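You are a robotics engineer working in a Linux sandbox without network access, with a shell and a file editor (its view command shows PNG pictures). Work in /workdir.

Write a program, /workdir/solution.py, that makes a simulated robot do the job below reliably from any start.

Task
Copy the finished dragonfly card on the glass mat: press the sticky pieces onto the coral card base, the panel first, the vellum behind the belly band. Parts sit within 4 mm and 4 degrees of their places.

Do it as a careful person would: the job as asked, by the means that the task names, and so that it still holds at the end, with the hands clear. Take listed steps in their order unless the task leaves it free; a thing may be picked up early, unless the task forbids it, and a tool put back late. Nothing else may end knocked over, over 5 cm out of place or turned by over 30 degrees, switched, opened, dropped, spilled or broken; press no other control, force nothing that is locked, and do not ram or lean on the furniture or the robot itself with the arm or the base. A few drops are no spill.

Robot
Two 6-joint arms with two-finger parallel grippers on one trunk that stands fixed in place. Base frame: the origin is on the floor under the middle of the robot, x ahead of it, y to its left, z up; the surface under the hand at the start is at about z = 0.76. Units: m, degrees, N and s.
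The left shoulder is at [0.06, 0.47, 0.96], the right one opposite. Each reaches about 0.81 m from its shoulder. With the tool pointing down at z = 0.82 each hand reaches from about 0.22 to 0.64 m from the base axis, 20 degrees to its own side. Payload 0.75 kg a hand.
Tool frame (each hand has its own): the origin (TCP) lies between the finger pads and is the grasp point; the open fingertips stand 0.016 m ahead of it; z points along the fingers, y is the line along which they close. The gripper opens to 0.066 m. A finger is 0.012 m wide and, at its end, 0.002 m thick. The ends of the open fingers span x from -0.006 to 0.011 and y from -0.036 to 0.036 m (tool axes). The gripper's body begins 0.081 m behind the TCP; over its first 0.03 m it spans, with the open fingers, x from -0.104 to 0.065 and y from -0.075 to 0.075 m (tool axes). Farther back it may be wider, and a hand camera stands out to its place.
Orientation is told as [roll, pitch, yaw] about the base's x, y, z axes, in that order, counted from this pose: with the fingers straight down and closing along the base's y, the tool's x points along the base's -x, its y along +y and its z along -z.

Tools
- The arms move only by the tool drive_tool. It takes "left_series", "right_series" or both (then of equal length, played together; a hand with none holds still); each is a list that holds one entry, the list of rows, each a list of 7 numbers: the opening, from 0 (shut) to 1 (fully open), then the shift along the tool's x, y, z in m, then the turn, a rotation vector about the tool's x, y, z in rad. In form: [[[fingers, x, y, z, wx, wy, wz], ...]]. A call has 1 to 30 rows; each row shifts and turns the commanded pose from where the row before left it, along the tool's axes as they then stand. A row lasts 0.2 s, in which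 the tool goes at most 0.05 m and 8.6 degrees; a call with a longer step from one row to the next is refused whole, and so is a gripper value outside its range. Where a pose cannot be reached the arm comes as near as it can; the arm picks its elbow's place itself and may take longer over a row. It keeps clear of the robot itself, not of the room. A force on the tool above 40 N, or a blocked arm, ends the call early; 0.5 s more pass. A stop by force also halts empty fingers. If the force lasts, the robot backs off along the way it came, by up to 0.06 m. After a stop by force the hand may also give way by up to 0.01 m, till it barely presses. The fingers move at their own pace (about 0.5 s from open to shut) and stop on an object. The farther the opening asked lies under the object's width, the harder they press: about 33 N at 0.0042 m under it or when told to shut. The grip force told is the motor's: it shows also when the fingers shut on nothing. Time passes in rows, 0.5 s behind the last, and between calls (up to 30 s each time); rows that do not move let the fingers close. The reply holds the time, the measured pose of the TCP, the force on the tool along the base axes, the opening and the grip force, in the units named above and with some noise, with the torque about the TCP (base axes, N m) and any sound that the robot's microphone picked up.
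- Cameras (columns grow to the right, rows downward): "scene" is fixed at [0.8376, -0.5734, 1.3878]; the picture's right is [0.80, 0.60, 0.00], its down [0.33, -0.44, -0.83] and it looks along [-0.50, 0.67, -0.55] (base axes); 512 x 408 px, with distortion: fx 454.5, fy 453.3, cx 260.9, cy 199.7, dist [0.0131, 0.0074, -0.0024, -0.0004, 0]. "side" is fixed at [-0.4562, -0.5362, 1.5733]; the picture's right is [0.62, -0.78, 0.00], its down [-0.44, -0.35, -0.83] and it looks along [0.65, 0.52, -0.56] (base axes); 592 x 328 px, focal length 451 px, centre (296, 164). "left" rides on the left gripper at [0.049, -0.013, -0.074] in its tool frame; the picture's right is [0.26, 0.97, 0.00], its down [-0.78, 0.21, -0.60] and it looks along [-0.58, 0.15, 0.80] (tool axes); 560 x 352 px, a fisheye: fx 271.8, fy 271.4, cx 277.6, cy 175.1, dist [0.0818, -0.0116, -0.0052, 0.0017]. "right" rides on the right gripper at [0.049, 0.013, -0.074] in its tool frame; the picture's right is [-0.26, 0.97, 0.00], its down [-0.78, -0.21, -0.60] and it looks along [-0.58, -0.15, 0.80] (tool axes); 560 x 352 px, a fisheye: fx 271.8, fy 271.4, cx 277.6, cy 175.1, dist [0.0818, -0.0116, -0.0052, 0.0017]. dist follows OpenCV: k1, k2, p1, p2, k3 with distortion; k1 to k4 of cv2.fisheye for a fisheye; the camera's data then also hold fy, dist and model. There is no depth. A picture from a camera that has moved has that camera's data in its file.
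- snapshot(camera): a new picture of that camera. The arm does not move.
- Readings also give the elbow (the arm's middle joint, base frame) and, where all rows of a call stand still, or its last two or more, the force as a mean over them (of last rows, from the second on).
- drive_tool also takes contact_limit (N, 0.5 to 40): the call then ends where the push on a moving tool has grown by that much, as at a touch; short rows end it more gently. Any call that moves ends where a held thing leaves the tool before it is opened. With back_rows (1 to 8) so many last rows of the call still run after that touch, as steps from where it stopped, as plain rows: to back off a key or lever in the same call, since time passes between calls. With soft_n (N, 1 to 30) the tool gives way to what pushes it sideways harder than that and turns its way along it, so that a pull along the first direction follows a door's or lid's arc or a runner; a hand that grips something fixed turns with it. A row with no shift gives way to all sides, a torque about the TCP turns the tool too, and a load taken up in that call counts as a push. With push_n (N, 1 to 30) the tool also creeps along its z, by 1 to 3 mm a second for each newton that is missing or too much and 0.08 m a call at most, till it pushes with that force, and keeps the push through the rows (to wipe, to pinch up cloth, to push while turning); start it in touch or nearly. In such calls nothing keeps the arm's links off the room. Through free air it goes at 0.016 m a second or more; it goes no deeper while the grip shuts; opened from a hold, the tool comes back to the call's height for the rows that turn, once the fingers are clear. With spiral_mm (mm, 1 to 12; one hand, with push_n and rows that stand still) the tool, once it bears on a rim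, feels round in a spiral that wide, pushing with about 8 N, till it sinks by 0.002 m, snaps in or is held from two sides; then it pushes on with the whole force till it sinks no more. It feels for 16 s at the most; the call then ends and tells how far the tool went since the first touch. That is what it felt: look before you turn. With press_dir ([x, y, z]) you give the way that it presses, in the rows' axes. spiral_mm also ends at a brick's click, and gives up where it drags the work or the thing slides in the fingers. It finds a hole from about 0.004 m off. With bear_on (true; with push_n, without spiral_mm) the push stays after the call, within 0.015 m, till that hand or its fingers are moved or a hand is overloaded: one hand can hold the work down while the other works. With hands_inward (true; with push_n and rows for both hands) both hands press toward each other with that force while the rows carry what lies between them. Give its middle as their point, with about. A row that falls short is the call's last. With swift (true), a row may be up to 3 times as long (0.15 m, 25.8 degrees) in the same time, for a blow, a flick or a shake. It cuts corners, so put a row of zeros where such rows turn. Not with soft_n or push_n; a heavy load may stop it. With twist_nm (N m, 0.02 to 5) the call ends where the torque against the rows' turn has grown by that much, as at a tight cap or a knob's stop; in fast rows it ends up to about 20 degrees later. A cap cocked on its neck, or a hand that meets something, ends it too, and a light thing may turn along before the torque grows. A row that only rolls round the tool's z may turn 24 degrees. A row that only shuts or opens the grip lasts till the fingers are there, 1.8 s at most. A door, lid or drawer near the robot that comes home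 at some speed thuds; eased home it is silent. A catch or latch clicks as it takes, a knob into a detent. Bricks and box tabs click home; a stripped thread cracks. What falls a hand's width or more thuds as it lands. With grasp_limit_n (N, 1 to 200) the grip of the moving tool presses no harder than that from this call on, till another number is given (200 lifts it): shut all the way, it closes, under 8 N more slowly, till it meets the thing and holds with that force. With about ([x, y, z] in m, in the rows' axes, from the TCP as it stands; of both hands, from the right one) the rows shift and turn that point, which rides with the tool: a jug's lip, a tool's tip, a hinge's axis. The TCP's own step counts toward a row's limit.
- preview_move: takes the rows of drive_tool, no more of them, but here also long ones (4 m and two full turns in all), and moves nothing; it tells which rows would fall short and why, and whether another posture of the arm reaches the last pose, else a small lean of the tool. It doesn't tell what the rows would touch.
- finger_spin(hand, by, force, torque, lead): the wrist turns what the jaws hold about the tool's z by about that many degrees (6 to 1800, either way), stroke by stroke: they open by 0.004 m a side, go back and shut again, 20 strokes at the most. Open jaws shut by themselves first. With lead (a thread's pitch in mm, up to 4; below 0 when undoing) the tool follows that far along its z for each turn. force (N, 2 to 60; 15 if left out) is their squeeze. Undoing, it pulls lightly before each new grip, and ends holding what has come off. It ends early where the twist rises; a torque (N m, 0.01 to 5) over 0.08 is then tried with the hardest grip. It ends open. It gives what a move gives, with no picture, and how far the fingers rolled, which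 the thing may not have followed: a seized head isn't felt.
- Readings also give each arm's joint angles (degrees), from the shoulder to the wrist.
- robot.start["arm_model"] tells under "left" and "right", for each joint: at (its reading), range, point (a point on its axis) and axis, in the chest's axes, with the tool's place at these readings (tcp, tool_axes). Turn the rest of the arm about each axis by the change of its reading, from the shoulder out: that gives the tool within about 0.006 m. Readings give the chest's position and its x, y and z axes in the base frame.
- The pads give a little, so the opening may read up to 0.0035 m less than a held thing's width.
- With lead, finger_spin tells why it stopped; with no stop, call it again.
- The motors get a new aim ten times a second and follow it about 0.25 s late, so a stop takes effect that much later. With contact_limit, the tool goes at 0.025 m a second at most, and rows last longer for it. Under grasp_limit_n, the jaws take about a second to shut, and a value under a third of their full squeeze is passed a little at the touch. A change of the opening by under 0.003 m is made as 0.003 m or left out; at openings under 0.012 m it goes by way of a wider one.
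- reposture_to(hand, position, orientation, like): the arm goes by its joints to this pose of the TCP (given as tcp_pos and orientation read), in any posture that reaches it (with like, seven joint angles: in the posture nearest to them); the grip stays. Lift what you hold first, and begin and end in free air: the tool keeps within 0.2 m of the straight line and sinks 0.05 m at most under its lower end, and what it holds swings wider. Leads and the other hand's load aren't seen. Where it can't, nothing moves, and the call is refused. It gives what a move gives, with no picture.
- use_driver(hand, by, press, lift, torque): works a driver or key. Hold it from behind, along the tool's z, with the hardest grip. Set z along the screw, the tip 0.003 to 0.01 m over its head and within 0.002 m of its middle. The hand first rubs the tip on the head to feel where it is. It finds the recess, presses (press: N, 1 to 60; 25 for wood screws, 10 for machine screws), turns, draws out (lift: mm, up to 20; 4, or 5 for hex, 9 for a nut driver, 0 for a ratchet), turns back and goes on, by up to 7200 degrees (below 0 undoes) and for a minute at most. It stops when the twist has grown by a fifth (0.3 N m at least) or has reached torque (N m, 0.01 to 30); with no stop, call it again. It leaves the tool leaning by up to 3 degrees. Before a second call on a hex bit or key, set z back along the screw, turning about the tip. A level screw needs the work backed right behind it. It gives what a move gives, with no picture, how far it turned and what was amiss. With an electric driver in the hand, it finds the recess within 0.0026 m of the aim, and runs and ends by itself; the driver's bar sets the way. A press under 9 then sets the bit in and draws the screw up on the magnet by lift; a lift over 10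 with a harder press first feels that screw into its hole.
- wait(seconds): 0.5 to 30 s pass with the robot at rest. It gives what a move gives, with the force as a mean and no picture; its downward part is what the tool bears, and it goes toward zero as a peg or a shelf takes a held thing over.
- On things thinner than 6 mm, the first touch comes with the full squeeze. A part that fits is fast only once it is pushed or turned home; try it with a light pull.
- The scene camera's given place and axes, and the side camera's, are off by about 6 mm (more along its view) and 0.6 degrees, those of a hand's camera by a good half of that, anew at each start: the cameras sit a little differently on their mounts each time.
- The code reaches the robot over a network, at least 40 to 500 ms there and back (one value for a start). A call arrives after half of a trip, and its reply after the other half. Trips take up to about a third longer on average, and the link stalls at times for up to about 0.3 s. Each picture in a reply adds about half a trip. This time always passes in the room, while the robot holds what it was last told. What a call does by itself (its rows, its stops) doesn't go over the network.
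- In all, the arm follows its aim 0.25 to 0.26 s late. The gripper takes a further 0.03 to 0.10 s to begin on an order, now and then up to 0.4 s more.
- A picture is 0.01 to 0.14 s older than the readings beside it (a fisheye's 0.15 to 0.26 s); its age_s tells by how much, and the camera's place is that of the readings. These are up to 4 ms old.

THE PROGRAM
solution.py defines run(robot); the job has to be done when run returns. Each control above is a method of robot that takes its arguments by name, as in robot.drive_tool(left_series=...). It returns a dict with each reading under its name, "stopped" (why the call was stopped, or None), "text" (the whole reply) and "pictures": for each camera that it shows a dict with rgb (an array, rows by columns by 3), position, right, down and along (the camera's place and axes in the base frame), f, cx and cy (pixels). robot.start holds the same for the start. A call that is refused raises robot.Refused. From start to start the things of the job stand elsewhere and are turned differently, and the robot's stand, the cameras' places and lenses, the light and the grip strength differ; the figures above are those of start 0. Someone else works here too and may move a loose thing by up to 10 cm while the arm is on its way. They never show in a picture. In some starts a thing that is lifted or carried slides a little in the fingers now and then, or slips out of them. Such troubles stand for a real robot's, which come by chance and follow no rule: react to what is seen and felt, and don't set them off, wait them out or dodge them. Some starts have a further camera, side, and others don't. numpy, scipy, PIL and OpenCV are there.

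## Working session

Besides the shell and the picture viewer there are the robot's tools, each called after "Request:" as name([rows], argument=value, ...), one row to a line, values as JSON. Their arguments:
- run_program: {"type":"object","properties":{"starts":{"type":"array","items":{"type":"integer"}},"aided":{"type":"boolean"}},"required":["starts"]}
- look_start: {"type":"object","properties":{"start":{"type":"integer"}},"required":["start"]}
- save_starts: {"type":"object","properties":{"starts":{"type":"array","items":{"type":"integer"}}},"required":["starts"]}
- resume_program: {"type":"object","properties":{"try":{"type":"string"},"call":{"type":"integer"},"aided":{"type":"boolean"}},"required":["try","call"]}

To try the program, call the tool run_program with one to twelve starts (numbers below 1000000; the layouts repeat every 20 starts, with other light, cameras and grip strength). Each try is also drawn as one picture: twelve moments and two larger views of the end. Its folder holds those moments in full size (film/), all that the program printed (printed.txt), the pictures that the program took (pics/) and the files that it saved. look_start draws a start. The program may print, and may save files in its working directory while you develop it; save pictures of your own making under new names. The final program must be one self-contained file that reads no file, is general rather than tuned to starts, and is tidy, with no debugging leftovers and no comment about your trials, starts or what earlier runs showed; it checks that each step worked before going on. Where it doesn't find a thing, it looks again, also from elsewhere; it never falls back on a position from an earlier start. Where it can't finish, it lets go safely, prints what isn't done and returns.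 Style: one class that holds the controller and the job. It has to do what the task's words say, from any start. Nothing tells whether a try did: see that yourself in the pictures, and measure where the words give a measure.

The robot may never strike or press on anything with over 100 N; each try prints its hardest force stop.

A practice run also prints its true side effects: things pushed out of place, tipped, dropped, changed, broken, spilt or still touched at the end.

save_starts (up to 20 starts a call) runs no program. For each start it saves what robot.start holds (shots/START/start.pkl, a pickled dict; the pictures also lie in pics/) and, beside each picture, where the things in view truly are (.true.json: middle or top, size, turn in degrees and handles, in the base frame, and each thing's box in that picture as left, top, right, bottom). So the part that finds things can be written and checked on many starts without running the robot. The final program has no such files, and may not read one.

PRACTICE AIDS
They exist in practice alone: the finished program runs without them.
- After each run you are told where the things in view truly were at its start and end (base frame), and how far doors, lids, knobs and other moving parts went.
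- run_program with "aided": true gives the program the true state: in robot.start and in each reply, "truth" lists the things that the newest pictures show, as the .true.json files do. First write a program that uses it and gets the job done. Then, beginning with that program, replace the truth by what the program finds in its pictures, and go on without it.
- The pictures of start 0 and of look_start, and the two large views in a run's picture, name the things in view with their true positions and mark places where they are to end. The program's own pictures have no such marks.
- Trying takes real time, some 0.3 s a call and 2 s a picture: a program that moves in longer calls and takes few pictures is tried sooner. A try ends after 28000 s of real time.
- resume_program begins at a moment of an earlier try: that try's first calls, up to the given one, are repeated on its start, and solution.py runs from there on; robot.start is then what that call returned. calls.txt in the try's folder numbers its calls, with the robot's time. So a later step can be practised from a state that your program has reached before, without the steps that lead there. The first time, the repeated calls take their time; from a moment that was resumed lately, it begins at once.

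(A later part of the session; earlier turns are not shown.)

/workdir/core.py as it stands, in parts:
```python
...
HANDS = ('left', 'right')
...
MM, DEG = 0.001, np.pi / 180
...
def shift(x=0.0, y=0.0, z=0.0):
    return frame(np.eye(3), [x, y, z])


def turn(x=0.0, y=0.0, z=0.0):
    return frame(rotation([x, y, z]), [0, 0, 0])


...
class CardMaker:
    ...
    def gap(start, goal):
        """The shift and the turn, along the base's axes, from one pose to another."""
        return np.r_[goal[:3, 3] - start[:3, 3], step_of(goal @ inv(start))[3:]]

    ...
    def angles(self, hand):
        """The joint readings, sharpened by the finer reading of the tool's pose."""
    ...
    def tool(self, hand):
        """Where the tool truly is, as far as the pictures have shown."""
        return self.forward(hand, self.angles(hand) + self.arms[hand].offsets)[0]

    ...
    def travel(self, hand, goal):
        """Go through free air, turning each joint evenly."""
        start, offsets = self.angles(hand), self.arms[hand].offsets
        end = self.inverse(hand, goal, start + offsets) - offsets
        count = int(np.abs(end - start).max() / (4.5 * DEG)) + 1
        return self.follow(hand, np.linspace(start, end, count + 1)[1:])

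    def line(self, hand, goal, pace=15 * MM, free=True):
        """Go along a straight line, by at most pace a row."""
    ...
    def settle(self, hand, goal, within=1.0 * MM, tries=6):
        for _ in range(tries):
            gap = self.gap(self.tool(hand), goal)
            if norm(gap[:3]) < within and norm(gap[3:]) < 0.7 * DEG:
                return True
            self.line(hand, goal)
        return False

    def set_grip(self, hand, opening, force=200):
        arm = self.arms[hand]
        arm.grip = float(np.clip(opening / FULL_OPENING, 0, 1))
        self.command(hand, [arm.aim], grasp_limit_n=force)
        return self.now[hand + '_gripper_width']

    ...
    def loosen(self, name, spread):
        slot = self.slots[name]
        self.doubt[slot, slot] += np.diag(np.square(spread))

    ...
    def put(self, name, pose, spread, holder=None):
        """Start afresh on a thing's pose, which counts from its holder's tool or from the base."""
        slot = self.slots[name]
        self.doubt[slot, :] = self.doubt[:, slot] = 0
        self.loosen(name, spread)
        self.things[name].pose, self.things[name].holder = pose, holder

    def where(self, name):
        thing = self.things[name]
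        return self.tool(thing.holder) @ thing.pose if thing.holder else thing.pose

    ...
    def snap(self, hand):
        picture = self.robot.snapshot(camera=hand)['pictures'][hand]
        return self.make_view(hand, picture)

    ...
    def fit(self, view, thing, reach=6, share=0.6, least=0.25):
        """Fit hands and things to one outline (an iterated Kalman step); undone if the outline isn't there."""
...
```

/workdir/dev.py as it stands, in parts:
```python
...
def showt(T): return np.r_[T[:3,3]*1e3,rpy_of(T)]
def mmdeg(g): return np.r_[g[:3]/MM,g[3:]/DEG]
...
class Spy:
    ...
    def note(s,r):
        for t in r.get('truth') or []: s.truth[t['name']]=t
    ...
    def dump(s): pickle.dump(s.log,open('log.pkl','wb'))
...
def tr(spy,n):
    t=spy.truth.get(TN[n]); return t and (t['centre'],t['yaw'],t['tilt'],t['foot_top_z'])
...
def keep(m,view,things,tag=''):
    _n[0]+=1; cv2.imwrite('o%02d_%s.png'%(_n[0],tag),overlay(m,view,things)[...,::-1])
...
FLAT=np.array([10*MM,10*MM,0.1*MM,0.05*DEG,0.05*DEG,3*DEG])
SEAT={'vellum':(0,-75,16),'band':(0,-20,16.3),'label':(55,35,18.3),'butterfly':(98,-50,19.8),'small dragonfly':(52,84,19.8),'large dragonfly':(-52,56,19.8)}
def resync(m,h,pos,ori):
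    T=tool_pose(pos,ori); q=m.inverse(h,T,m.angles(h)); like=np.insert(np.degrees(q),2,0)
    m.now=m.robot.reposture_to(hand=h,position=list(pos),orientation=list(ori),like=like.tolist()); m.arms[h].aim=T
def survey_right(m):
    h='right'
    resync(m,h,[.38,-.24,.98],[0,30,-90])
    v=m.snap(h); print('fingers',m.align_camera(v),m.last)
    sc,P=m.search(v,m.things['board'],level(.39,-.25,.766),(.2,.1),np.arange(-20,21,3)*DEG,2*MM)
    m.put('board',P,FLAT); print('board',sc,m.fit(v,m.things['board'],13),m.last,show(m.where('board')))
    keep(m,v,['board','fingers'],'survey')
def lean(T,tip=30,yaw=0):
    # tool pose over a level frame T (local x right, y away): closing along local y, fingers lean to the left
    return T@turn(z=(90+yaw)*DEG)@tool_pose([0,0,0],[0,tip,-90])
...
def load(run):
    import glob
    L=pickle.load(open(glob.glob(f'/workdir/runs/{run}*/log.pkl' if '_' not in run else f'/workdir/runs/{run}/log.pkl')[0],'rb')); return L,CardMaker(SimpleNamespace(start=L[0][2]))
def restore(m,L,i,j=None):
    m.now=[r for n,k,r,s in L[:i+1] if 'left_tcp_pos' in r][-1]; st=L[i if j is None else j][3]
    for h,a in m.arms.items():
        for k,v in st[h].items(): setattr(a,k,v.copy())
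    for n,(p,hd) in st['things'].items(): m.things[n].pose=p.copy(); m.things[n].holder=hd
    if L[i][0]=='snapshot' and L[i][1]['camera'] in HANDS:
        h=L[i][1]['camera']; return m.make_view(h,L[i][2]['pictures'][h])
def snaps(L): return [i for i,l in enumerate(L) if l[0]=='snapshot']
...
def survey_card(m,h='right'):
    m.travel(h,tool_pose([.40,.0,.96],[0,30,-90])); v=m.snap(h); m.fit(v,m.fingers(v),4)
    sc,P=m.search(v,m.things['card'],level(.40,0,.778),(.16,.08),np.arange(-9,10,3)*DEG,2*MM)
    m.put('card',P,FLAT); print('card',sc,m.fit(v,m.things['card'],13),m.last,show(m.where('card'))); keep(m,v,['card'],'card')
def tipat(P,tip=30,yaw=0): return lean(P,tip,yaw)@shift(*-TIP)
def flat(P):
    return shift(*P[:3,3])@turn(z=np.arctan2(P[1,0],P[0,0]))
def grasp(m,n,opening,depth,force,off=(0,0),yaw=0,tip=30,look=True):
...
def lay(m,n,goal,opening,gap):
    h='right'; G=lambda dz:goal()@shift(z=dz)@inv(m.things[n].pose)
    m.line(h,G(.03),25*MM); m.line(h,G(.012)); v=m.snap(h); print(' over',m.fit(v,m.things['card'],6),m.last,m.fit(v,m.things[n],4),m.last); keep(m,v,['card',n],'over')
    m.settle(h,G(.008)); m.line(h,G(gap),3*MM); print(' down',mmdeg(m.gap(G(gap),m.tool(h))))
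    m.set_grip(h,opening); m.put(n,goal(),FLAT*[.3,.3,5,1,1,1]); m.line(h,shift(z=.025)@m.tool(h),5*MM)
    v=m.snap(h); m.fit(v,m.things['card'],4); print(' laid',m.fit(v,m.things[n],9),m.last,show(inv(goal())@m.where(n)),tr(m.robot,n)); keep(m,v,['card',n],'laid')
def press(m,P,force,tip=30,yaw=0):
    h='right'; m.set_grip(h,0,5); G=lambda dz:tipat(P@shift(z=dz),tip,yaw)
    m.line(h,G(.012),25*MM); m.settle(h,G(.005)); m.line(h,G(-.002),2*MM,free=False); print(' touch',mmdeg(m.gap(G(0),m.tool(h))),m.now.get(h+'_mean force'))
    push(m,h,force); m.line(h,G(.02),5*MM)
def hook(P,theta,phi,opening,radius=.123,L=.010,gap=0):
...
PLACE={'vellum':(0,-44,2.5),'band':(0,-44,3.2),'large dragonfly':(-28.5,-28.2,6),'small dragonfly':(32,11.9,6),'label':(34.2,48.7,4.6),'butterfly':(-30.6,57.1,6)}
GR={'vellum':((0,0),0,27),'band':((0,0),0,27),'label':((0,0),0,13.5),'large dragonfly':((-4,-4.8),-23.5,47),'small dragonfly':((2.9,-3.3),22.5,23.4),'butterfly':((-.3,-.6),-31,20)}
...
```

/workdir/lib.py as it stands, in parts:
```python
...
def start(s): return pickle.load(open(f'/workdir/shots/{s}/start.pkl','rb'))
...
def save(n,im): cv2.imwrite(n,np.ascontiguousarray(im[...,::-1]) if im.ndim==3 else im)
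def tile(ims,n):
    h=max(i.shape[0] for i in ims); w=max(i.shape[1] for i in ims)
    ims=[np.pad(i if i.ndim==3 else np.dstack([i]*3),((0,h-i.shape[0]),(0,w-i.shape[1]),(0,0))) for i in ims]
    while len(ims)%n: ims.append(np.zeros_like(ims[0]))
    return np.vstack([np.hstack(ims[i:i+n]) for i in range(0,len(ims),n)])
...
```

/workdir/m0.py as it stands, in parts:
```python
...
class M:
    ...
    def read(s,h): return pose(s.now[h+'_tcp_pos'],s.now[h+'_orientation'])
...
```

```bash
cd /workdir; cat > e14.py <<'E'
def run(robot):
    spy=Spy(robot); m=CardMaker(spy); spy.m=m; h='right'
    try:
        resync(m,'left',[.33,.36,1.0],[0,0,0])
        survey_right(m); survey_card(m)
        n='vellum'
        m.travel(h,lean(m.where('board')@shift(SEAT[n][0]*MM,SEAT[n][1]*MM,.1))); v=m.snap(h); m.fit(v,m.things['board'],9)
        m.put(n,m.where('board')@shift(*np.array(SEAT[n])*MM),FLAT*[.1,.1,2,1,1,.5])
        for force,depth in ((3,.002),(2,.005),(3,.008),(8,.008)):
            m.set_grip(h,.045); G=lambda dz:tipat(flat(m.where(n))@shift(0,0,dz))
            m.line(h,G(.03),25*MM); m.line(h,G(.012)); m.loosen(n,FLAT*[.3,.3,1,1,1,1]); v=m.snap(h); print('TRY',force,depth,m.fit(v,m.things[n],9),m.last)
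            m.settle(h,G(.008)); m.line(h,G(-depth),4*MM); m.settle(h,G(-depth),tries=2); print(' down',mmdeg(m.gap(G(-depth),m.tool(h))))
            m.set_grip(h,0,force); m.set_grip(h,0,force)
            for dz in (0,.003,.006,.009,.012,.012,.012):
                if dz: m.line(h,G(dz-depth),3*MM)
                v=m.snap(h); print('  ',round((m.tool(h)[2,3]-G(-depth)[2,3])*1e3,1),m.now[h+'_gripper_width'],m.now[h+'_grasp_force'],tr(spy,n))
                if m.now[h+'_gripper_width']<.024: break
            else: m.line(h,G(-depth+.001),3*MM)
            m.set_grip(h,.045); m.line(h,G(.03),5*MM)
        n='label'; off,yaw,w=GR[n]; op=.032
        m.travel(h,lean(m.where('board')@shift(SEAT[n][0]*MM,SEAT[n][1]*MM,.1))); v=m.snap(h); m.fit(v,m.things['board'],9)
        m.put(n,m.where('board')@shift(*np.array(SEAT[n])*MM),FLAT*[.1,.1,2,1,1,.5])
        grasp(m,n,op,.002,5,look=False)
        goal=lambda:m.where('card')@shift(.03,0,.0026)
        for F in (7,11,18):
            lay(m,n,goal,.026,.001)
            press(m,flat(m.where(n)),F); m.snap(h); print(' PRESSED',F,tr(spy,n),tr(spy,'card'))
            grasp(m,n,op,.002,8,look=False)
            if tr(spy,n)[0][2]<.79 or tr(spy,'card')[2]>0: print('STUCK',tr(spy,'card')); break
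    finally: spy.dump()
E
cat core.py dev.py e14.py > solution.py
```

```text
(no output)
```

Request:
run_program(starts=[0], aided=true)

```text
start 0: the program ran to its end; ended at 310 s after 209 calls; force stops 0; side effects: dc words is still touched; picture: runs/020_start0/film.png
truly, at the start (base frame, m): embossed coral panel middle [0.377, 0.284, 0.799], turned -90.0 degrees; vellum strip middle [0.296, -0.127, 0.782], turned -95.0 degrees; pearled belly band middle [0.351, -0.132, 0.783], turned -95.0 degrees; sentiment label middle [0.401, -0.192, 0.783], turned -95.0 degrees; die-cut butterfly middle [0.312, -0.227, 0.784], turned -95.0 degrees; small dragonfly middle [0.45, -0.194, 0.784], turned -95.0 degrees; large dragonfly middle [0.432, -0.088, 0.784], turned -95.0 degrees; topper board middle [0.371, -0.134, 0.771], turned -95.0 degrees; coral card base middle [0.385, 0.1, 0.777], turned -90.0 degrees; card platform middle [0.385, 0.1, 0.769], turned -90.0 degrees; yellow blending tool middle [0.56, -0.255, 0.796], turned -90.0 degrees; pink dye pad lid middle [0.586, -0.105, 0.778], turned -67.0 degrees; pink dye ink pad middle [0.586, -0.105, 0.773], turned -67.0 degrees; coral dye pad lid middle [0.602, -0.143, 0.778], turned -67.0 degrees; panel board middle [0.377, 0.284, 0.779], turned -90.0 degrees; coral dye ink pad middle [0.602, -0.143, 0.773], turned -67.0 degrees
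truly, at the end (base frame, m): embossed coral panel middle [0.377, 0.284, 0.799], turned -90.0 degrees; vellum strip middle [0.29, -0.123, 0.783], turned -96.0 degrees; pearled belly band middle [0.345, -0.129, 0.783], turned -96.0 degrees; sentiment label middle [0.384, 0.069, 0.806], turned -90.0 degrees; die-cut butterfly middle [0.305, -0.224, 0.784], turned -96.0 degrees; small dragonfly middle [0.443, -0.192, 0.784], turned -96.0 degrees; large dragonfly middle [0.425, -0.085, 0.784], turned -96.0 degrees; coral card base middle [0.385, 0.1, 0.777], turned -90.0 degrees; card platform middle [0.385, 0.1, 0.769], turned -90.0 degrees; topper board middle [0.364, -0.131, 0.771], turned -96.0 degrees; panel board middle [0.377, 0.284, 0.779], turned -90.0 degrees; orange card flap middle [0.634, 0.026, 0.768], turned to -0.0 degrees (shut 0.0, open 178.0); pink dye pad lid middle [0.586, -0.105, 0.778], turned -67.0 degrees; pink dye ink pad middle [0.586, -0.105, 0.773], turned -67.0 degrees; orange greeting card middle [0.676, 0.012, 0.767], turned -112.0 degrees; coral dye pad lid middle [0.602, -0.143, 0.778], turned -67.0 degrees
truly, parts that move: orange card flap turns from 0 (shut) to 178 (open) degrees: -0 at the start, -0 to -0 on the way, -0 at the end
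5  784.39    0.     -0.    -94.7 ]
 down [-0.6   0.44  0.64 -0.19 -0.03 -0.13]
 first 0.0129
 grip 0.0129 6.8
 lifted False (39, 72, 113) [ 404.67 -189.41  810.19    0.42    0.09  -94.74] 0.0129 ([0.396, -0.189, 0.809], -96.0, 0, [0.808, 0.811])
 over False (9, 43, 156) True (71, 73, 113)
 down [-0.01  2.07  0.85  0.05 -0.15  0.15]
 laid True (113, 113, 113) [-2.72  0.51 -0.1  -0.    0.    0.31] ([0.38, 0.073, 0.779], -91.0, 0, [0.778, 0.78])
 touch [-0.26  0.35  0.   -0.25  0.2  -0.28] None
 push 7 [ 0.    1.95  0.63 -2.32  0.7   0.  ] moved [-0.19  0.09 -0.19 -0.5  -0.87  0.48] [-3.91, -4.42, 18.11]
 PRESSED 7 ([0.38, 0.074, 0.779], -91.0, 0, [0.778, 0.78]) ([0.385, 0.1, 0.777], -90.0, 0, [0.776, 0.778])
label hover True (113, 113, 113) [386.26  74.61 780.47  -0.     0.01 -89.52]
 down [ 0.12 -0.91  0.18 -0.27  0.17 -0.27]
 first 0.0127
 grip 0.0127 7.8
 lifted True (69, 74, 113) [387.92  75.93 804.82   0.24   2.06 -90.07] 0.0127 ([0.382, 0.076, 0.804], -91.0, 0, [0.803, 0.805])
 over True (41, 41, 156) True (72, 74, 113)
 down [ 0.11 -0.97 -0.35 -0.41  0.19 -0.1 ]
 laid True (113, 113, 113) [ 0.71  0.19  0.01 -0.   -0.   -0.25] ([0.385, 0.07, 0.779], -90.0, 0, [0.778, 0.78])
 touch [ 0.1   0.31  0.22  0.11 -0.09  0.04] None
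 push 11 [ 0.    3.05  0.99 -3.62  1.1   0.  ] moved [-0.32  0.12 -0.59 -0.83 -1.52  1.1 ] [0.55, 4.19, 24.45]
 PRESSED 11 ([0.384, 0.068, 0.779], -90.0, 0, [0.778, 0.78]) ([0.384, 0.1, 0.777], -90.0, 0, [0.776, 0.778])
label hover True (113, 113, 113) [387.81  70.31 780.88   0.     0.02 -90.19]
 down [-0.69  0.38  0.21  0.2  -0.12  0.1 ]
 first 0.0129
 grip 0.0129 5.6
 lifted True (59, 75, 113) [386.67  70.15 805.57   0.02   2.64 -90.46] 0.0129 ([0.383, 0.068, 0.804], -90.0, 0, [0.803, 0.806])
 over True (41, 41, 156) True (73, 74, 113)
 down [-1.62 -1.07 -1.78 -0.08  0.33  0.03]
 laid True (113, 113, 113) [ 0.83 -1.92  0.05 -0.    0.    0.29] ([0.382, 0.069, 0.779], -90.0, 0, [0.778, 0.78])
 touch [-2.02  0.85  0.51 -0.22  0.03  0.13] None
 push 18 [ 0.    4.98  1.61 -5.93  1.76  0.  ] moved [-0.59 -0.67 -1.15 -2.11 -2.91  2.46] [-6.6, -3.29, 31.44]
 PRESSED 18 ([0.382, 0.068, 0.779], -89.0, 0, [0.778, 0.78]) ([0.384, 0.1, 0.777], -90.0, 0, [0.776, 0.778])
label hover True (113, 113, 113) [385.83  69.95 780.8    0.     0.02 -89.56]
 down [ 0.58 -0.03  0.05 -0.01 -0.05 -0.19]
 first 0.0127
 grip 0.0127 8.3
 lifted True (52, 69, 113) [387.08  70.35 807.29  -0.24   1.43 -89.55] 0.0127 ([0.384, 0.069, 0.806], -90.0, 0, [0.805, 0.807])
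```

```bash
cd /workdir; head -n 45 runs/020*/printed.txt | cut -c1-180
```

```text
fingers True (92, 102, 102)
board 0.32142800092697144 True (88, 89, 176) [ 364.72 -133.17  766.      0.      0.    -95.24]
card 0.63289475440979 True (122, 122, 156) [382.89  95.72 778.    -0.     0.   -89.28]
TRY 3 0.002 True (139, 139, 148)
 down [-0.7  -0.18 -0.31 -0.04  0.16  0.05]
   -1.9 0.0268 1.6 ([0.296, -0.127, 0.782], -95.0, 0, [0.782, 0.783])
   3.0 0.0262 0.0 ([0.295, -0.127, 0.782], -95.0, 0, [0.782, 0.783])
STOPPED 19 stopped in row 1 (right hand): the held thing left the tool; the commanded pose is now the measured one
   3.5 0.0 16.3 ([0.295, -0.127, 0.782], -95.0, 0, [0.782, 0.783])
TRY 2 0.005 True (146, 146, 148)
 down [ 0.56  0.13  0.72  0.17  0.18 -0.04]
   0.1 0.0268 3.3 ([0.297, -0.126, 0.782], -96.0, 0, [0.782, 0.783])
   0.5 0.027 3.3 ([0.295, -0.128, 0.782], -95.0, 0, [0.782, 0.783])
   4.6 0.027 3.4 ([0.295, -0.128, 0.786], -95.0, 1, [0.785, 0.787])
   8.0 0.0268 3.2 ([0.296, -0.128, 0.79], -95.0, 2, [0.788, 0.791])
   11.8 0.0268 3.5 ([0.296, -0.128, 0.794], -95.0, 4, [0.792, 0.795])
   12.1 0.0268 3.7 ([0.295, -0.127, 0.793], -95.0, 4, [0.792, 0.795])
   9.5 0.0268 3.5 ([0.294, -0.127, 0.791], -95.0, 3, [0.789, 0.792])
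TRY 3 0.008 True (133, 138, 148)
 down [ 0.25 -0.46 -0.33 -0.23  0.1  -0.07]
   -1.3 0.0268 3.0 ([0.295, -0.126, 0.782], -96.0, 0, [0.781, 0.783])
   -0.1 0.0268 3.2 ([0.294, -0.126, 0.783], -96.0, 0, [0.782, 0.784])
   5.0 0.0268 3.3 ([0.295, -0.124, 0.789], -96.0, 2, [0.788, 0.79])
   9.2 0.0268 3.2 ([0.294, -0.125, 0.792], -96.0, 3, [0.79, 0.793])
   11.4 0.0268 3.0 ([0.294, -0.126, 0.794], -95.0, 4, [0.792, 0.795])
   13.3 0.027 3.5 ([0.295, -0.124, 0.795], -96.0, 4, [0.793, 0.797])
   12.2 0.0268 2.9 ([0.294, -0.124, 0.792], -96.0, 3, [0.79, 0.794])
TRY 8 0.008 True (133, 137, 148)
 down [ 0.05 -0.38  0.37  0.12  0.18 -0.08]
   -1.2 0.0268 8.5 ([0.292, -0.124, 0.782], -96.0, 0, [0.782, 0.783])
   -0.2 0.0268 9.2 ([0.292, -0.124, 0.783], -96.0, 0, [0.782, 0.784])
   5.0 0.0268 8.8 ([0.292, -0.124, 0.788], -96.0, 2, [0.787, 0.789])
   9.1 0.0268 9.0 ([0.294, -0.123, 0.792], -96.0, 3, [0.79, 0.794])
   12.7 0.0268 8.5 ([0.295, -0.123, 0.795], -96.0, 4, [0.794, 0.797])
   12.2 0.0268 9.4 ([0.294, -0.124, 0.794], -96.0, 4, [0.792, 0.796])
   11.8 0.0268 8.8 ([0.292, -0.124, 0.794], -96.0, 4, [0.792, 0.796])
label hover True (113, 113, 113) [ 402.67 -189.75  784.39    0.     -0.    -94.7 ]
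 down [-0.6   0.44  0.64 -0.19 -0.03 -0.13]
 first 0.0129
 grip 0.0129 6.8
 lifted False (39, 72, 113) [ 404.67 -189.41  810.19    0.42    0.09  -94.74] 0.0129 ([0.396, -0.189, 0.809], -96.0, 0, [0.808, 0.811])
 over False (9, 43, 156) True (71, 73, 113)
 down [-0.01  2.07  0.85  0.05 -0.15  0.15]
 laid True (113, 113, 113) [-2.72  0.51 -0.1  -0.    0.    0.31] ([0.38, 0.073, 0.779], -91.0, 0, [0.778, 0.78])
 touch [-0.26  0.35  0.   -0.25  0.2  -0.28] None
```

```bash
cd /workdir; cat > t16.py <<'E'
import lib
exec(open('core.py').read()); exec(open('dev.py').read())
L,m=load('020')
S=snaps(L); print(S)
ims=[cv2.resize(L[i][2]['pictures']['right']['rgb'][:330,130:400],None,fx=1.5,fy=1.5,interpolation=cv2.INTER_CUBIC) for i in S[4:7]+S[8:15]]
lib.save('v/a.png',lib.tile(ims,5))
for i in S[4:15]:
    v=restore(m,L,i); print(i,np.degrees(v.angles['right']),showt(m.tool('right')))
E
python t16.py
```

```text
[3, 5, 7, 11, 16, 18, 20, 26, 32, 34, 36, 38, 40, 42, 44, 51, 58, 60, 62, 64, 66, 68, 70, 77, 84, 86, 88, 90, 92, 94, 96, 101, 105, 111, 114, 119, 131, 135, 146, 149, 154, 166, 170, 179, 182, 189, 197, 201, 209]
16 [ 44.84  21.22 125.62  67.21  21.42  81.13] [ 296.21 -134.75  792.54   -0.14   29.82  -94.95]
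18 [ 45.01  20.4  125.53  65.21  21.57  83.38] [ 296.3  -133.86  797.52    0.06   29.85  -94.89]
20 [ 45.    20.34 125.41  64.29  21.71  84.29] [ 296.46 -133.99  798.     -0.     29.69  -94.89]
26 [ 44.73  18.51 125.08  61.09  23.12  87.67] [ 297.67 -132.63  810.47   -0.14   30.27  -94.82]
32 [ 44.94  21.62 125.34  68.13  21.12  80.41] [ 297.79 -132.89  791.53    0.14   30.02  -94.97]
34 [ 44.98  21.28 125.6   66.62  21.2   81.81] [ 296.25 -134.87  792.02    0.06   29.58  -94.88]
36 [ 45.07  20.57 125.6   65.01  21.39  83.89] [ 296.07 -134.58  796.07   -0.02   29.6   -95.2 ]
38 [ 45.    20.02 125.52  63.6   21.7   85.  ] [ 296.66 -134.58  799.52    0.2    29.63  -94.8 ]
40 [ 44.75  19.49 125.43  62.88  22.3   85.77] [ 297.36 -134.55  803.28   -0.02   29.9   -94.93]
42 [ 44.94  19.39 125.66  63.8   22.11  85.09] [ 296.12 -133.88  803.53   -0.     30.11  -95.  ]
44 [ 45.06  19.81 125.6   64.12  22.09  84.42] [ 295.06 -133.62  801.02   -0.02   29.94  -94.59]
```

View /workdir/v/a.png

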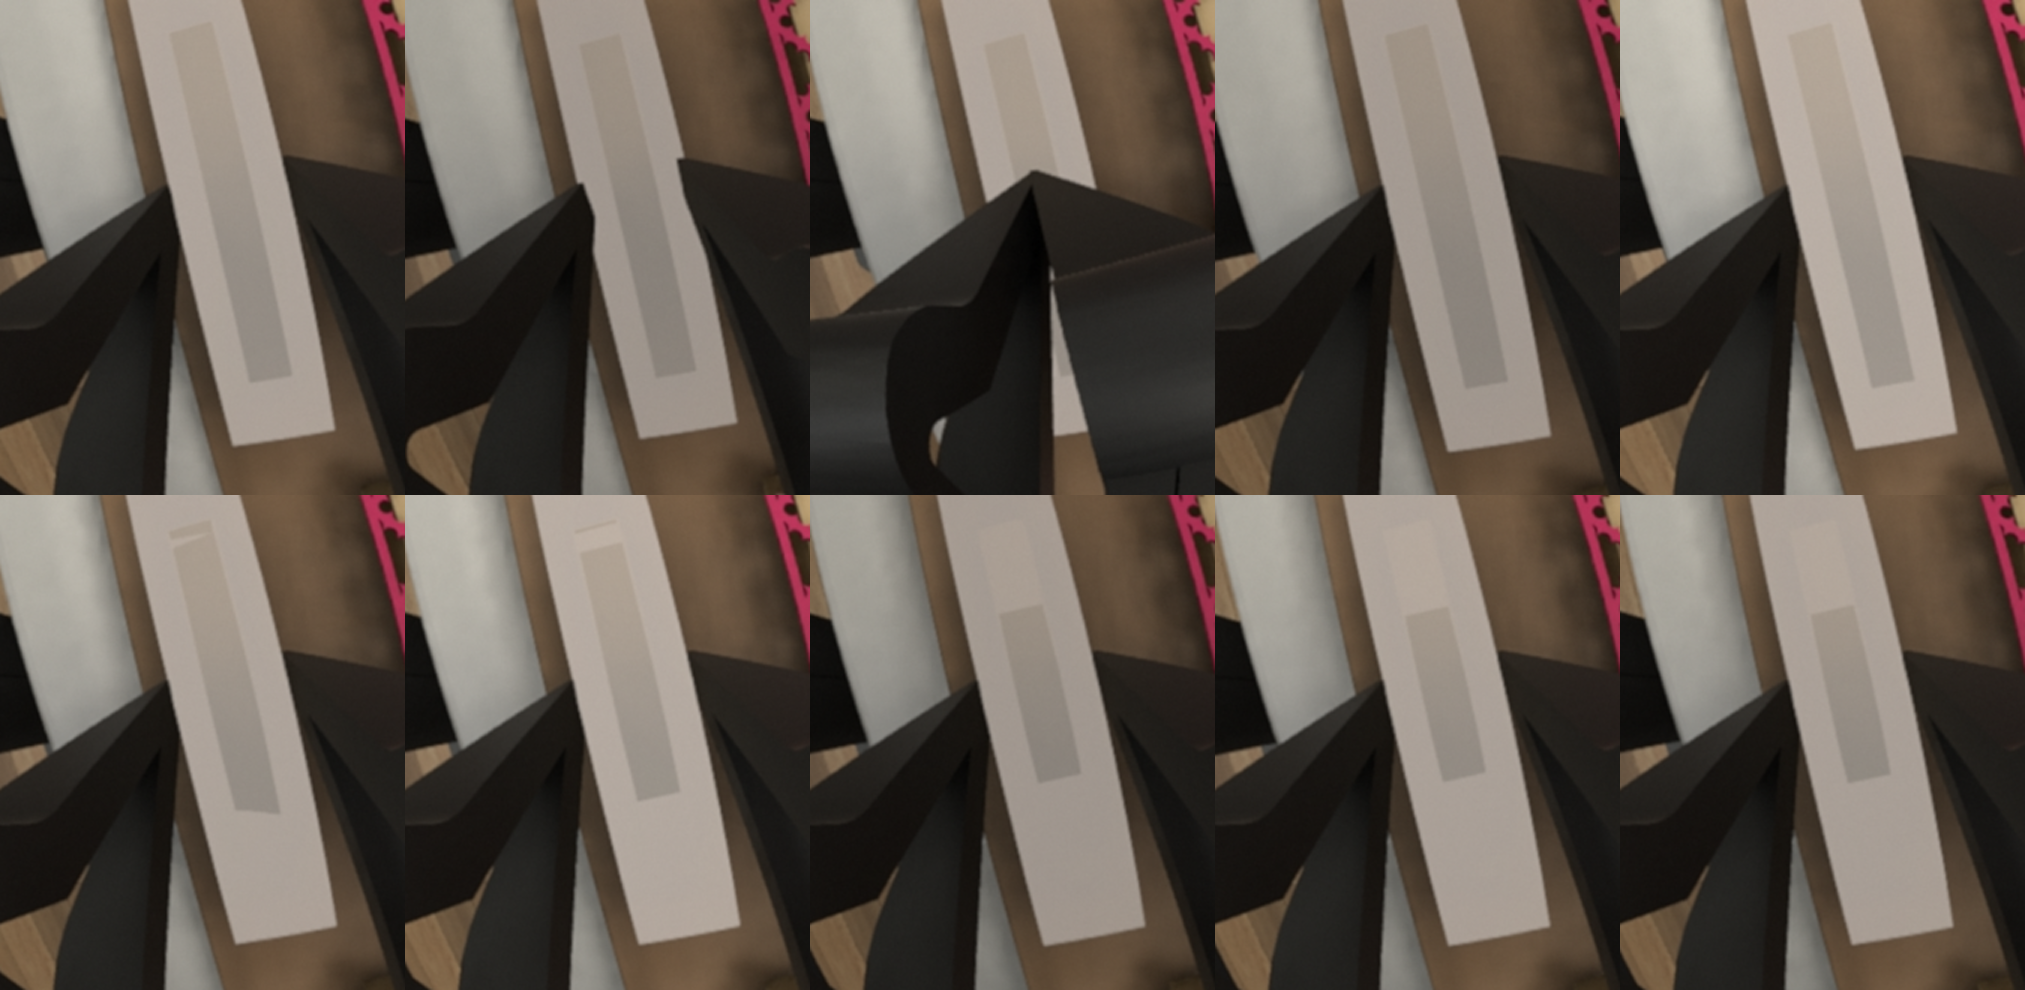

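```bash
cd /workdir; cat >> dev.py <<'E'
def resume(robot,run,i):
    L,m=load(run); spy=Spy(robot); spy.m=m; m.robot=spy; restore(m,L,i); spy.log=L[:i+1]
    for l in L[:i+1]: spy.note(l[2])
    print('resumed; differs by',np.array(robot.start['right_tcp_pos'])-m.now['right_tcp_pos']); m.now=robot.start
    for h in HANDS:
        rows=[l[1][h+'_series'][0][-1][0] for l in L[:i+1] if h+'_series' in l[1]]; m.arms[h].grip=rows[-1] if rows else 1
        m.loosen((h,'joints'),np.full(6,.2*DEG)); m.doubt[m.slots[h,'camera'],m.slots[h,'camera']]*=.01; m.doubt[m.slots[h,'joints'],m.slots[h,'joints']]*=.1
    for n in m.things: m.loosen(n,FLAT*[.2,.2,1,1,1,.3])
    return spy,m
def fetch(m,n,depth,force,tip,yaw=None):
    h='right'; off,y,w=GR[n]; op=min(.066,(w+18)*MM)
    m.line(h,shift(z=.03)@m.tool(h),25*MM); m.set_grip(h,.066)
    m.travel(h,lean(m.where('board')@shift(SEAT[n][0]*MM,SEAT[n][1]*MM,.1))); v=m.snap(h); m.fit(v,m.things['board'],9)
    m.put(n,m.where('board')@shift(*np.array(SEAT[n])*MM),FLAT*[.1,.1,2,1,1,.5])
    grasp(m,n,op,depth,force,off,y if yaw is None else yaw,tip)
E
sed -i 's/def press(m,P,force,tip=30,yaw=0):/def press(m,P,force,tip=30,yaw=0,hold=3):/; s/    push(m,h,force); m.line(h,G(.02),5\*MM)/    push(m,h,force,hold=hold); m.line(h,G(.02),5*MM)/' dev.py
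python - <<'E'
exec(open('core.py').read()); exec(open('dev.py').read())
L,m=load('019'); print(snaps(L)[:22])
E
cat > e15.py <<'E'
def run(robot):
    spy,m=resume(robot,'019',69); h='right'
    try:
        press(m,flat(m.where('panel')),20,35,hold=15); m.snap(h); print('pressed',tr(spy,'panel'),tr(spy,'card'))
        n='vellum'; fetch(m,n,.0055,4,30); goal=lambda:m.where('card')@shift(*np.array(PLACE[n])*MM)
        lay(m,n,goal,.04,.0055)
        press(m,flat(m.where(n)),10,30,hold=10); m.snap(h); print(' PRESSED',tr(spy,n))
        n='label'; fetch(m,n,.002,5,33)
        for F in (10,20,30):
            lay(m,n,goal,.026,.001)
            press(m,flat(m.where(n)),F,33,hold=15); m.snap(h); print(' PRESSED',F,tr(spy,n),tr(spy,'card'))
            grasp(m,n,.032,.002,4,tip=33,look=False)
            if tr(spy,n)[0][2]<.79 or tr(spy,'card')[2]>0: print('STUCK',tr(spy,'card')); break
    finally: spy.dump()
E
cat core.py dev.py e15.py > solution.py; sed -n 60,75p runs/019*/calls.txt
```

```text
[3, 5, 6, 9, 12, 15, 30, 37, 47, 51, 60, 68, 72, 76, 84, 87, 93, 101, 105, 109, 115, 118]
60 108.7 s snapshot
61 112.8 s drive_tool
62 114.0 s drive_tool
63 115.8 s drive_tool
64 117.2 s drive_tool
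65 119.2 s drive_tool
66 121.5 s drive_tool
67 123.7 s drive_tool
68 124.2 s snapshot
69 126.0 s drive_tool
70 127.6 s drive_tool
71 131.8 s drive_tool
72 132.2 s snapshot
73 133.9 s drive_tool
74 135.5 s drive_tool
75 137.1 s drive_tool
```

```bash
cd /workdir; sed -i "s/'019',69/'019',68/" e15.py; cat core.py dev.py e15.py > solution.py
```

```text
(no output)
```

Request:
resume_program(try="019_start0", call=68, aided=true)

```text
start 0: the program ran to its end; ended at 281 s after 93 calls; force stops 1, the hardest at 48 N; side effects: none; picture: runs/021_start0/film.png
truly, at the start (base frame, m): embossed coral panel middle [0.377, 0.284, 0.799], turned -90.0 degrees; vellum strip middle [0.296, -0.127, 0.782], turned -95.0 degrees; pearled belly band middle [0.351, -0.132, 0.783], turned -95.0 degrees; sentiment label middle [0.401, -0.192, 0.783], turned -95.0 degrees; die-cut butterfly middle [0.312, -0.227, 0.784], turned -95.0 degrees; small dragonfly middle [0.45, -0.194, 0.784], turned -95.0 degrees; large dragonfly middle [0.432, -0.088, 0.784], turned -95.0 degrees; topper board middle [0.371, -0.134, 0.771], turned -95.0 degrees; coral card base middle [0.385, 0.1, 0.777], turned -90.0 degrees; card platform middle [0.385, 0.1, 0.769], turned -90.0 degrees; yellow blending tool middle [0.56, -0.255, 0.796], turned -90.0 degrees; pink dye pad lid middle [0.586, -0.105, 0.778], turned -67.0 degrees; pink dye ink pad middle [0.586, -0.105, 0.773], turned -67.0 degrees; coral dye pad lid middle [0.602, -0.143, 0.778], turned -67.0 degrees; panel board middle [0.377, 0.284, 0.779], turned -90.0 degrees; coral dye ink pad middle [0.602, -0.143, 0.773], turned -67.0 degrees
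truly, at the end (base frame, m): embossed coral panel middle [0.386, 0.098, 0.779], turned -90.0 degrees; vellum strip middle [0.309, -0.067, 0.794], turned -108.0 degrees; pearled belly band middle [0.361, -0.084, 0.793], turned -108.0 degrees; sentiment label middle [0.396, -0.153, 0.789], turned -108.0 degrees; die-cut butterfly middle [0.302, -0.168, 0.789], turned -108.0 degrees; small dragonfly middle [0.443, -0.167, 0.789], turned -108.0 degrees; large dragonfly middle [0.45, -0.059, 0.797], turned -108.0 degrees; coral card base middle [0.385, 0.099, 0.777], turned -90.0 degrees; card platform middle [0.385, 0.1, 0.769], turned -90.0 degrees; topper board middle [0.38, -0.09, 0.781], turned -108.0 degrees; orange card flap middle [0.634, 0.026, 0.768], turned to -0.0 degrees (shut 0.0, open 178.0); pink dye pad lid middle [0.586, -0.105, 0.778], turned -67.0 degrees; pink dye ink pad middle [0.586, -0.105, 0.773], turned -67.0 degrees; panel board middle [0.377, 0.284, 0.779], turned -90.0 degrees; orange greeting card middle [0.676, 0.012, 0.767], turned -112.0 degrees; coral dye pad lid middle [0.602, -0.143, 0.778], turned -67.0 degrees
truly, parts that move: leaf folder flap turns from 0 (shut) to 178 (open) degrees: -0 at the start, -0 to -0 on the way, -0 at the end; flower folder flap turns from 0 (shut) to 178 (open) degrees: -0 at the start, -0 to -0 on the way, -0 at the end; orange card flap turns from 0 (shut) to 178 (open) degrees: -0 at the start, -0 to -0 on the way, -0 at the end
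resumed; differs by [-0.  0.  0.]
 touch [-0.06  0.82  0.64  0.36 -0.06  0.18] None
STOPPED 77 stopped in row 5 (right hand): the force on the tool passed its limit at 48 N (the readings are from after the stop); the commanded pose is now the measured one
 push 20 [ 0.    5.76  1.88 -7.68  2.09  0.  ] moved [-0.39  0.43  0.56 -1.56 -3.17  2.11] [5.28, 13.39, 37.12]
pressed ([0.386, 0.099, 0.779], -90.0, 0, [0.778, 0.78]) ([0.385, 0.1, 0.777], -90.0, 0, [0.776, 0.778])
vellum hover True (139, 139, 148) [ 299.84 -128.62  781.99    0.     -0.01  -95.39]
 down [ 0.61  1.22  0.71 -0.08 -0.39  0.03]
 first 0.0268
 grip 0.0268 3.6
 lifted True (104, 105, 148) [ 301.87 -129.44  803.14   -3.85   -0.26  -95.35] 0.0268 ([0.298, -0.128, 0.803], -95.0, 7, [0.801, 0.806])
STOPPED 96 stopped in row 6 (right hand): the held thing left the tool; the commanded pose is now the measured one
 over False (34, 37, 156) False (1, 53, 148)
 down [-0.7  -0.52  1.11  0.15  0.08 -0.06]
 laid False (13, 148, 148) [ 0.67  0.48  0.03 -0.01 -0.    0.45] ([0.309, -0.066, 0.794], -109.0, 4, [0.789, 0.799])
 touch [-0.24  1.36  0.41  0.23  0.07  0.26] None
 push 10 [ 0.    2.8   0.91 -2.93  1.12  0.  ] moved [ 0.06 -0.02 -0.58 -0.67 -1.43  1.07] [-3.27, -3.5, 20.72]
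 PRESSED ([0.309, -0.066, 0.794], -109.0, 4, [0.789, 0.799])
label hover False (0, 113, 113) [ 403.98 -194.08  784.29    0.01    0.    -95.72]
 down [-0.15 -0.74 -1.17 -0.16  0.36 -0.2 ]
 first 0.0002
 grip 0.0002 0.1
 lifted False (6, 49, 113) [ 405.31 -195.51  809.32    0.11    0.02  -96.16] 0.0002 ([0.396, -0.153, 0.789], -109.0, 4, [0.786, 0.793])
 over True (52, 52, 156) False (0, 50, 113)
 down [-0.01 -0.24  2.15  0.14 -0.14 -0.09]
 laid False (0, 113, 113) [ 0.01 -0.03 -0.   -0.    0.   -0.02] ([0.396, -0.153, 0.789], -109.0, 4, [0.786, 0.793])
 touch [-0.38 -0.37 -0.82  0.04  0.06 -0.14] None
 push 10 [ 0.    2.86  0.92 -4.1   0.94  0.  ] moved [-0.52 -0.33 -1.12 -1.27 -1.89  1.33] [0.67, 4.87, 19.72]
 PRESSED 10 ([0.396, -0.153, 0.789], -108.0, 4, [0.786, 0.793]) ([0.385, 0.099, 0.777], -90.0, 0, [0.776, 0.778])
label hover False (0, 113, 113) [437.    63.95 782.53   0.01   0.01 -90.3 ]
 down [-0.66 -0.34  0.39 -0.05 -0.02  0.15]
 first 0.0
 grip 0.0 0.2
 lifted False (0, 47, 113) [438.52  64.08 807.19   0.38   0.06 -90.37] 0.0 ([0.396, -0.153, 0.789], -108.0, 4, [0.786, 0.793])
STUCK ([0.385, 0.099, 0.777], -90.0, 0, [0.776, 0.778])
```

```bash
cd /workdir; head -n 24 runs/021*/printed.txt | cut -c1-180
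```

```text
resumed; differs by [-0.  0.  0.]
 touch [-0.06  0.82  0.64  0.36 -0.06  0.18] None
STOPPED 77 stopped in row 5 (right hand): the force on the tool passed its limit at 48 N (the readings are from after the stop); the commanded pose is now the measured one
 push 20 [ 0.    5.76  1.88 -7.68  2.09  0.  ] moved [-0.39  0.43  0.56 -1.56 -3.17  2.11] [5.28, 13.39, 37.12]
pressed ([0.386, 0.099, 0.779], -90.0, 0, [0.778, 0.78]) ([0.385, 0.1, 0.777], -90.0, 0, [0.776, 0.778])
vellum hover True (139, 139, 148) [ 299.84 -128.62  781.99    0.     -0.01  -95.39]
 down [ 0.61  1.22  0.71 -0.08 -0.39  0.03]
 first 0.0268
 grip 0.0268 3.6
 lifted True (104, 105, 148) [ 301.87 -129.44  803.14   -3.85   -0.26  -95.35] 0.0268 ([0.298, -0.128, 0.803], -95.0, 7, [0.801, 0.806])
STOPPED 96 stopped in row 6 (right hand): the held thing left the tool; the commanded pose is now the measured one
 over False (34, 37, 156) False (1, 53, 148)
 down [-0.7  -0.52  1.11  0.15  0.08 -0.06]
 laid False (13, 148, 148) [ 0.67  0.48  0.03 -0.01 -0.    0.45] ([0.309, -0.066, 0.794], -109.0, 4, [0.789, 0.799])
 touch [-0.24  1.36  0.41  0.23  0.07  0.26] None
 push 10 [ 0.    2.8   0.91 -2.93  1.12  0.  ] moved [ 0.06 -0.02 -0.58 -0.67 -1.43  1.07] [-3.27, -3.5, 20.72]
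 PRESSED ([0.309, -0.066, 0.794], -109.0, 4, [0.789, 0.799])
label hover False (0, 113, 113) [ 403.98 -194.08  784.29    0.01    0.    -95.72]
 down [-0.15 -0.74 -1.17 -0.16  0.36 -0.2 ]
 first 0.0002
 grip 0.0002 0.1
 lifted False (6, 49, 113) [ 405.31 -195.51  809.32    0.11    0.02  -96.16] 0.0002 ([0.396, -0.153, 0.789], -109.0, 4, [0.786, 0.793])
 over True (52, 52, 156) False (0, 50, 113)
 down [-0.01 -0.24  2.15  0.14 -0.14 -0.09]
```

```bash
cd /workdir; ls runs/021*/ runs/021*/film; cat > t17.py <<'E'
import lib,glob
exec(open('core.py').read()); exec(open('dev.py').read())
L,m=load('021')
S=[i for i in snaps(L) if i>68]; print(S)
ims=[cv2.resize(L[i][2]['pictures']['right']['rgb'],None,fx=1.5,fy=1.5,interpolation=cv2.INTER_CUBIC) for i in S[2:4]]
fs=sorted(glob.glob('runs/021*/film/*.png')); print(fs)
ims+=[cv2.resize(cv2.imread(f)[200:376,90:370,::-1],(840,528),interpolation=cv2.INTER_CUBIC) for f in fs[6:8]]
lib.save('v/a.png',lib.tile(ims,2))
for i in S[1:5]:
    print(i,[(t['name'][:8],t['centre'],t['tilt'],t['foot_top_z']) for t in L[i][2]['truth'] if t['name'] in('vellum strip','topper board')])
for i in range(88,98):
    r=L[i][2]
    if 'right_ft_force' in r: print(i,r['time_s'],r['right_tcp_pos'],r['right_ft_force'],r['right_gripper_width'],[l for l in r['text'].split('\n') if 'sound' in l or 'hear' in l])
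E
python t17.py
```

```text
runs/021_start0/:
calls.txt
film
film.png
log.pkl
o01_hover.png
o02_lift.png
o03_over.png
o04_laid.png
o05_hover.png
o06_lift.png
o07_over.png
o08_laid.png
pics
printed.txt
solution.py

runs/021_start0/film:
00_0s.png
01_22s.png
02_40s.png
03_59s.png
04_77s.png
05_101s.png
06_126s.png
07_148s.png
08_176s.png
09_211s.png
10_250s.png
11_281s.png
[79, 83, 87, 95, 98, 106, 113, 117, 121, 133, 136, 142, 149, 153, 161]
['runs/021_start0/film/00_0s.png', 'runs/021_start0/film/01_22s.png', 'runs/021_start0/film/02_40s.png', 'runs/021_start0/film/03_59s.png', 'runs/021_start0/film/04_77s.png', 'runs/021_start0/film/05_101s.png', 'runs/021_start0/film/06_126s.png', 'runs/021_start0/film/07_148s.png', 'runs/021_start0/film/08_176s.png', 'runs/021_start0/film/09_211s.png', 'runs/021_start0/film/10_250s.png', 'runs/021_start0/film/11_281s.png']
83 [('vellum s', [0.296, -0.127, 0.782], 0, [0.782, 0.783]), ('topper b', [0.371, -0.134, 0.771], 0, [0.76, 0.782])]
87 [('vellum s', [0.296, -0.127, 0.782], 0, [0.782, 0.783]), ('topper b', [0.371, -0.134, 0.771], 0, [0.76, 0.782])]
95 [('vellum s', [0.298, -0.128, 0.803], 7, [0.801, 0.806]), ('topper b', [0.371, -0.135, 0.783], 7, [0.76, 0.806])]
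98 [('vellum s', [0.309, -0.066, 0.794], 4, [0.789, 0.799]), ('topper b', [0.38, -0.089, 0.781], 4, [0.76, 0.803])]
88 155.3 [0.3008, -0.1346, 0.8079] [1.0, 0.6, 3.0] 0.0446 []
89 157.3 [0.3005, -0.1343, 0.7934] [1.8, -0.2, 3.9] 0.0446 []
90 158.7 [0.3006, -0.1344, 0.7949] [6.8, 6.3, -6.5] 0.0446 []
91 160.1 [0.302, -0.1342, 0.7948] [-6.3, -5.0, 3.0] 0.0446 []
92 162.5 [0.3023, -0.1345, 0.7941] [-6.0, -4.8, 5.8] 0.0268 []
93 163.7 [0.3023, -0.1344, 0.7941] [-5.0, -4.4, 6.1] 0.0268 []
94 166.1 [0.3029, -0.1362, 0.815] [-0.4, 0.1, -10.0] 0.0268 []
96 169.9 [0.3281, -0.007, 0.82] [0.2, 0.7, 0.5] 0.0 []
97 172.5 [0.3495, 0.0885, 0.8] [-7.8, -13.5, 2.8] 0.0 []
```

View /workdir/v/a.png

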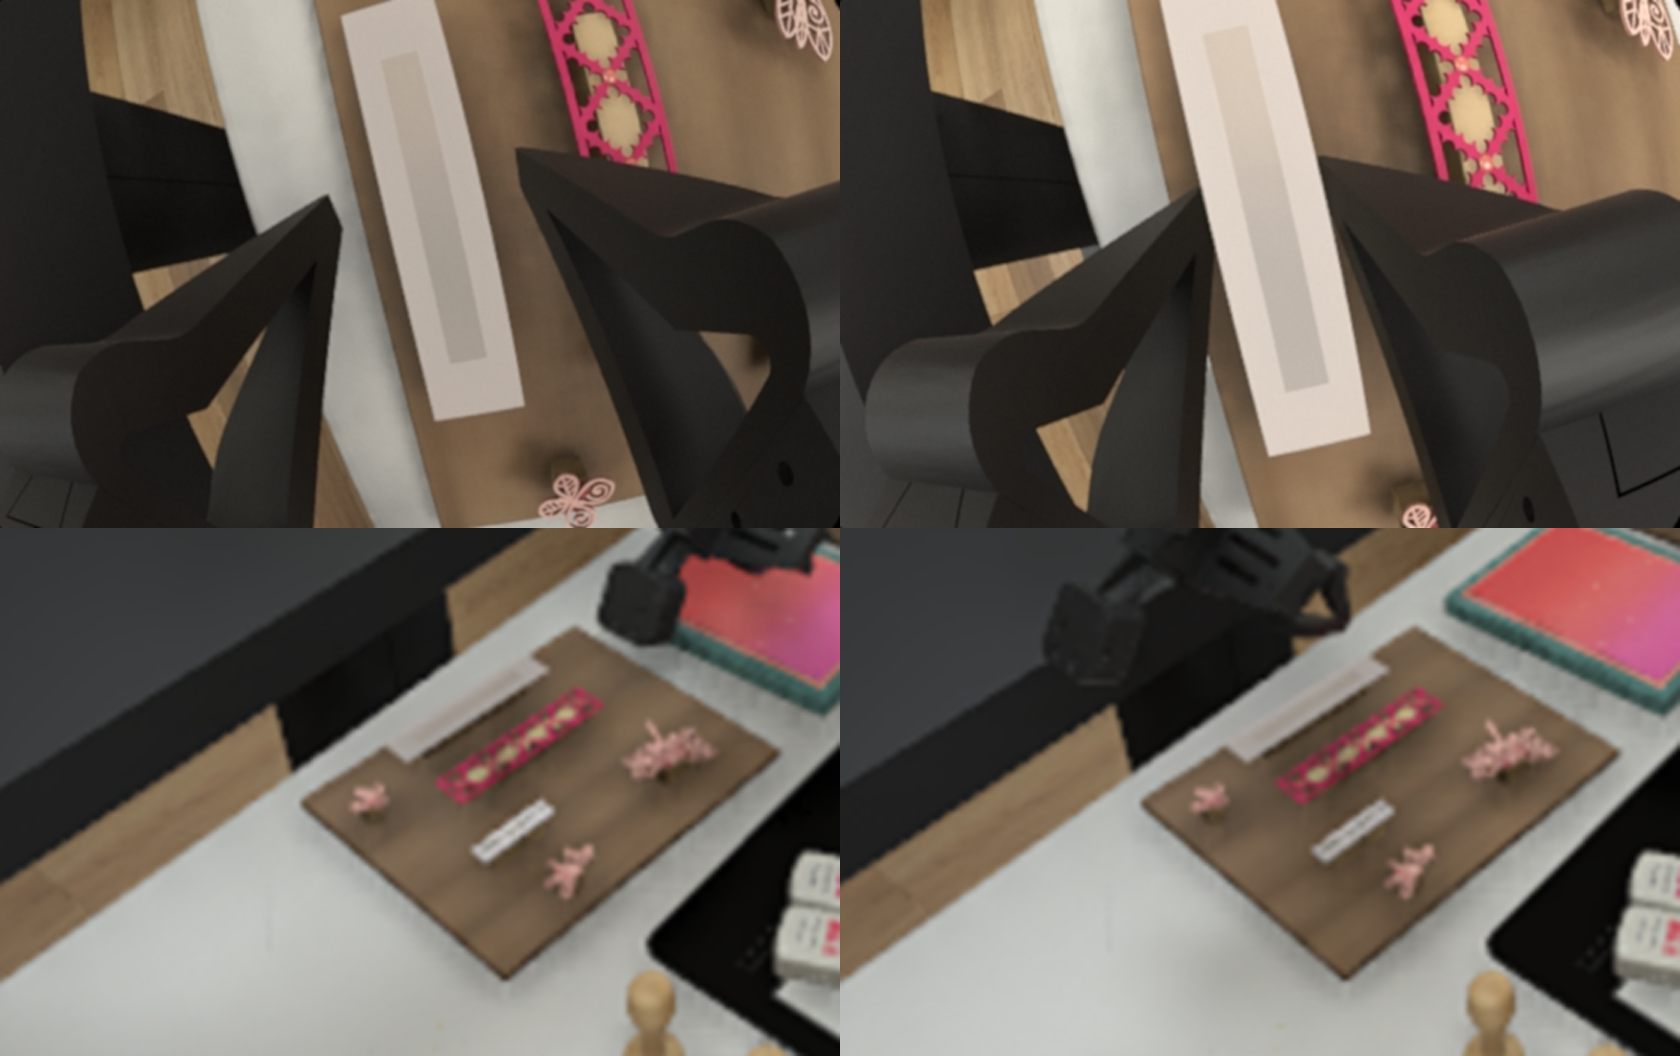

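```bash
cd /workdir; cat > e16.py <<'E'
def run(robot):
    spy=Spy(robot); m=CardMaker(spy); spy.m=m; h='right'
    try:
        resync(m,'left',[.33,.36,1.0],[0,0,0])
        survey_right(m)
        n='vellum'
        m.travel(h,lean(m.where('board')@shift(SEAT[n][0]*MM,SEAT[n][1]*MM,.1))); v=m.snap(h); m.fit(v,m.things['board'],9)
        m.put(n,m.where('board')@shift(*np.array(SEAT[n])*MM),FLAT*[.1,.1,2,1,1,.5])
        force,depth=4,.006
        m.set_grip(h,.045); G=lambda dz,x=.054:tipat(flat(m.where(n))@shift(x,0,dz))
        m.line(h,G(.03,0),25*MM); m.line(h,G(.012,0)); v=m.snap(h); print('TRY',m.fit(v,m.things[n],9),m.last)
        m.line(h,G(.012)); m.settle(h,G(.008)); m.line(h,G(-depth),4*MM); m.settle(h,G(-depth),tries=2); print(' down',mmdeg(m.gap(G(-depth),m.tool(h))))
        m.set_grip(h,0,force); m.set_grip(h,0,force)
        for dz in (0,3,6,9,12,16,20):
            P=m.where(n); T=P@shift(x=-.046)@turn(y=-dz/100)@shift(x=.046)@inv(P)@G(-depth)
            if dz: m.line(h,T,3*MM)
            v=m.snap(h); keep(m,v,[],str(dz)); print('  ',round((m.tool(h)[2,3]-G(-depth)[2,3])*1e3,1),m.now[h+'_gripper_width'],tr(spy,n),tr(spy,'board'))
            if m.now[h+'_gripper_width']<.024: break
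    finally: spy.dump()
E
cat core.py dev.py e16.py > solution.py
```

```text
(no output)
```

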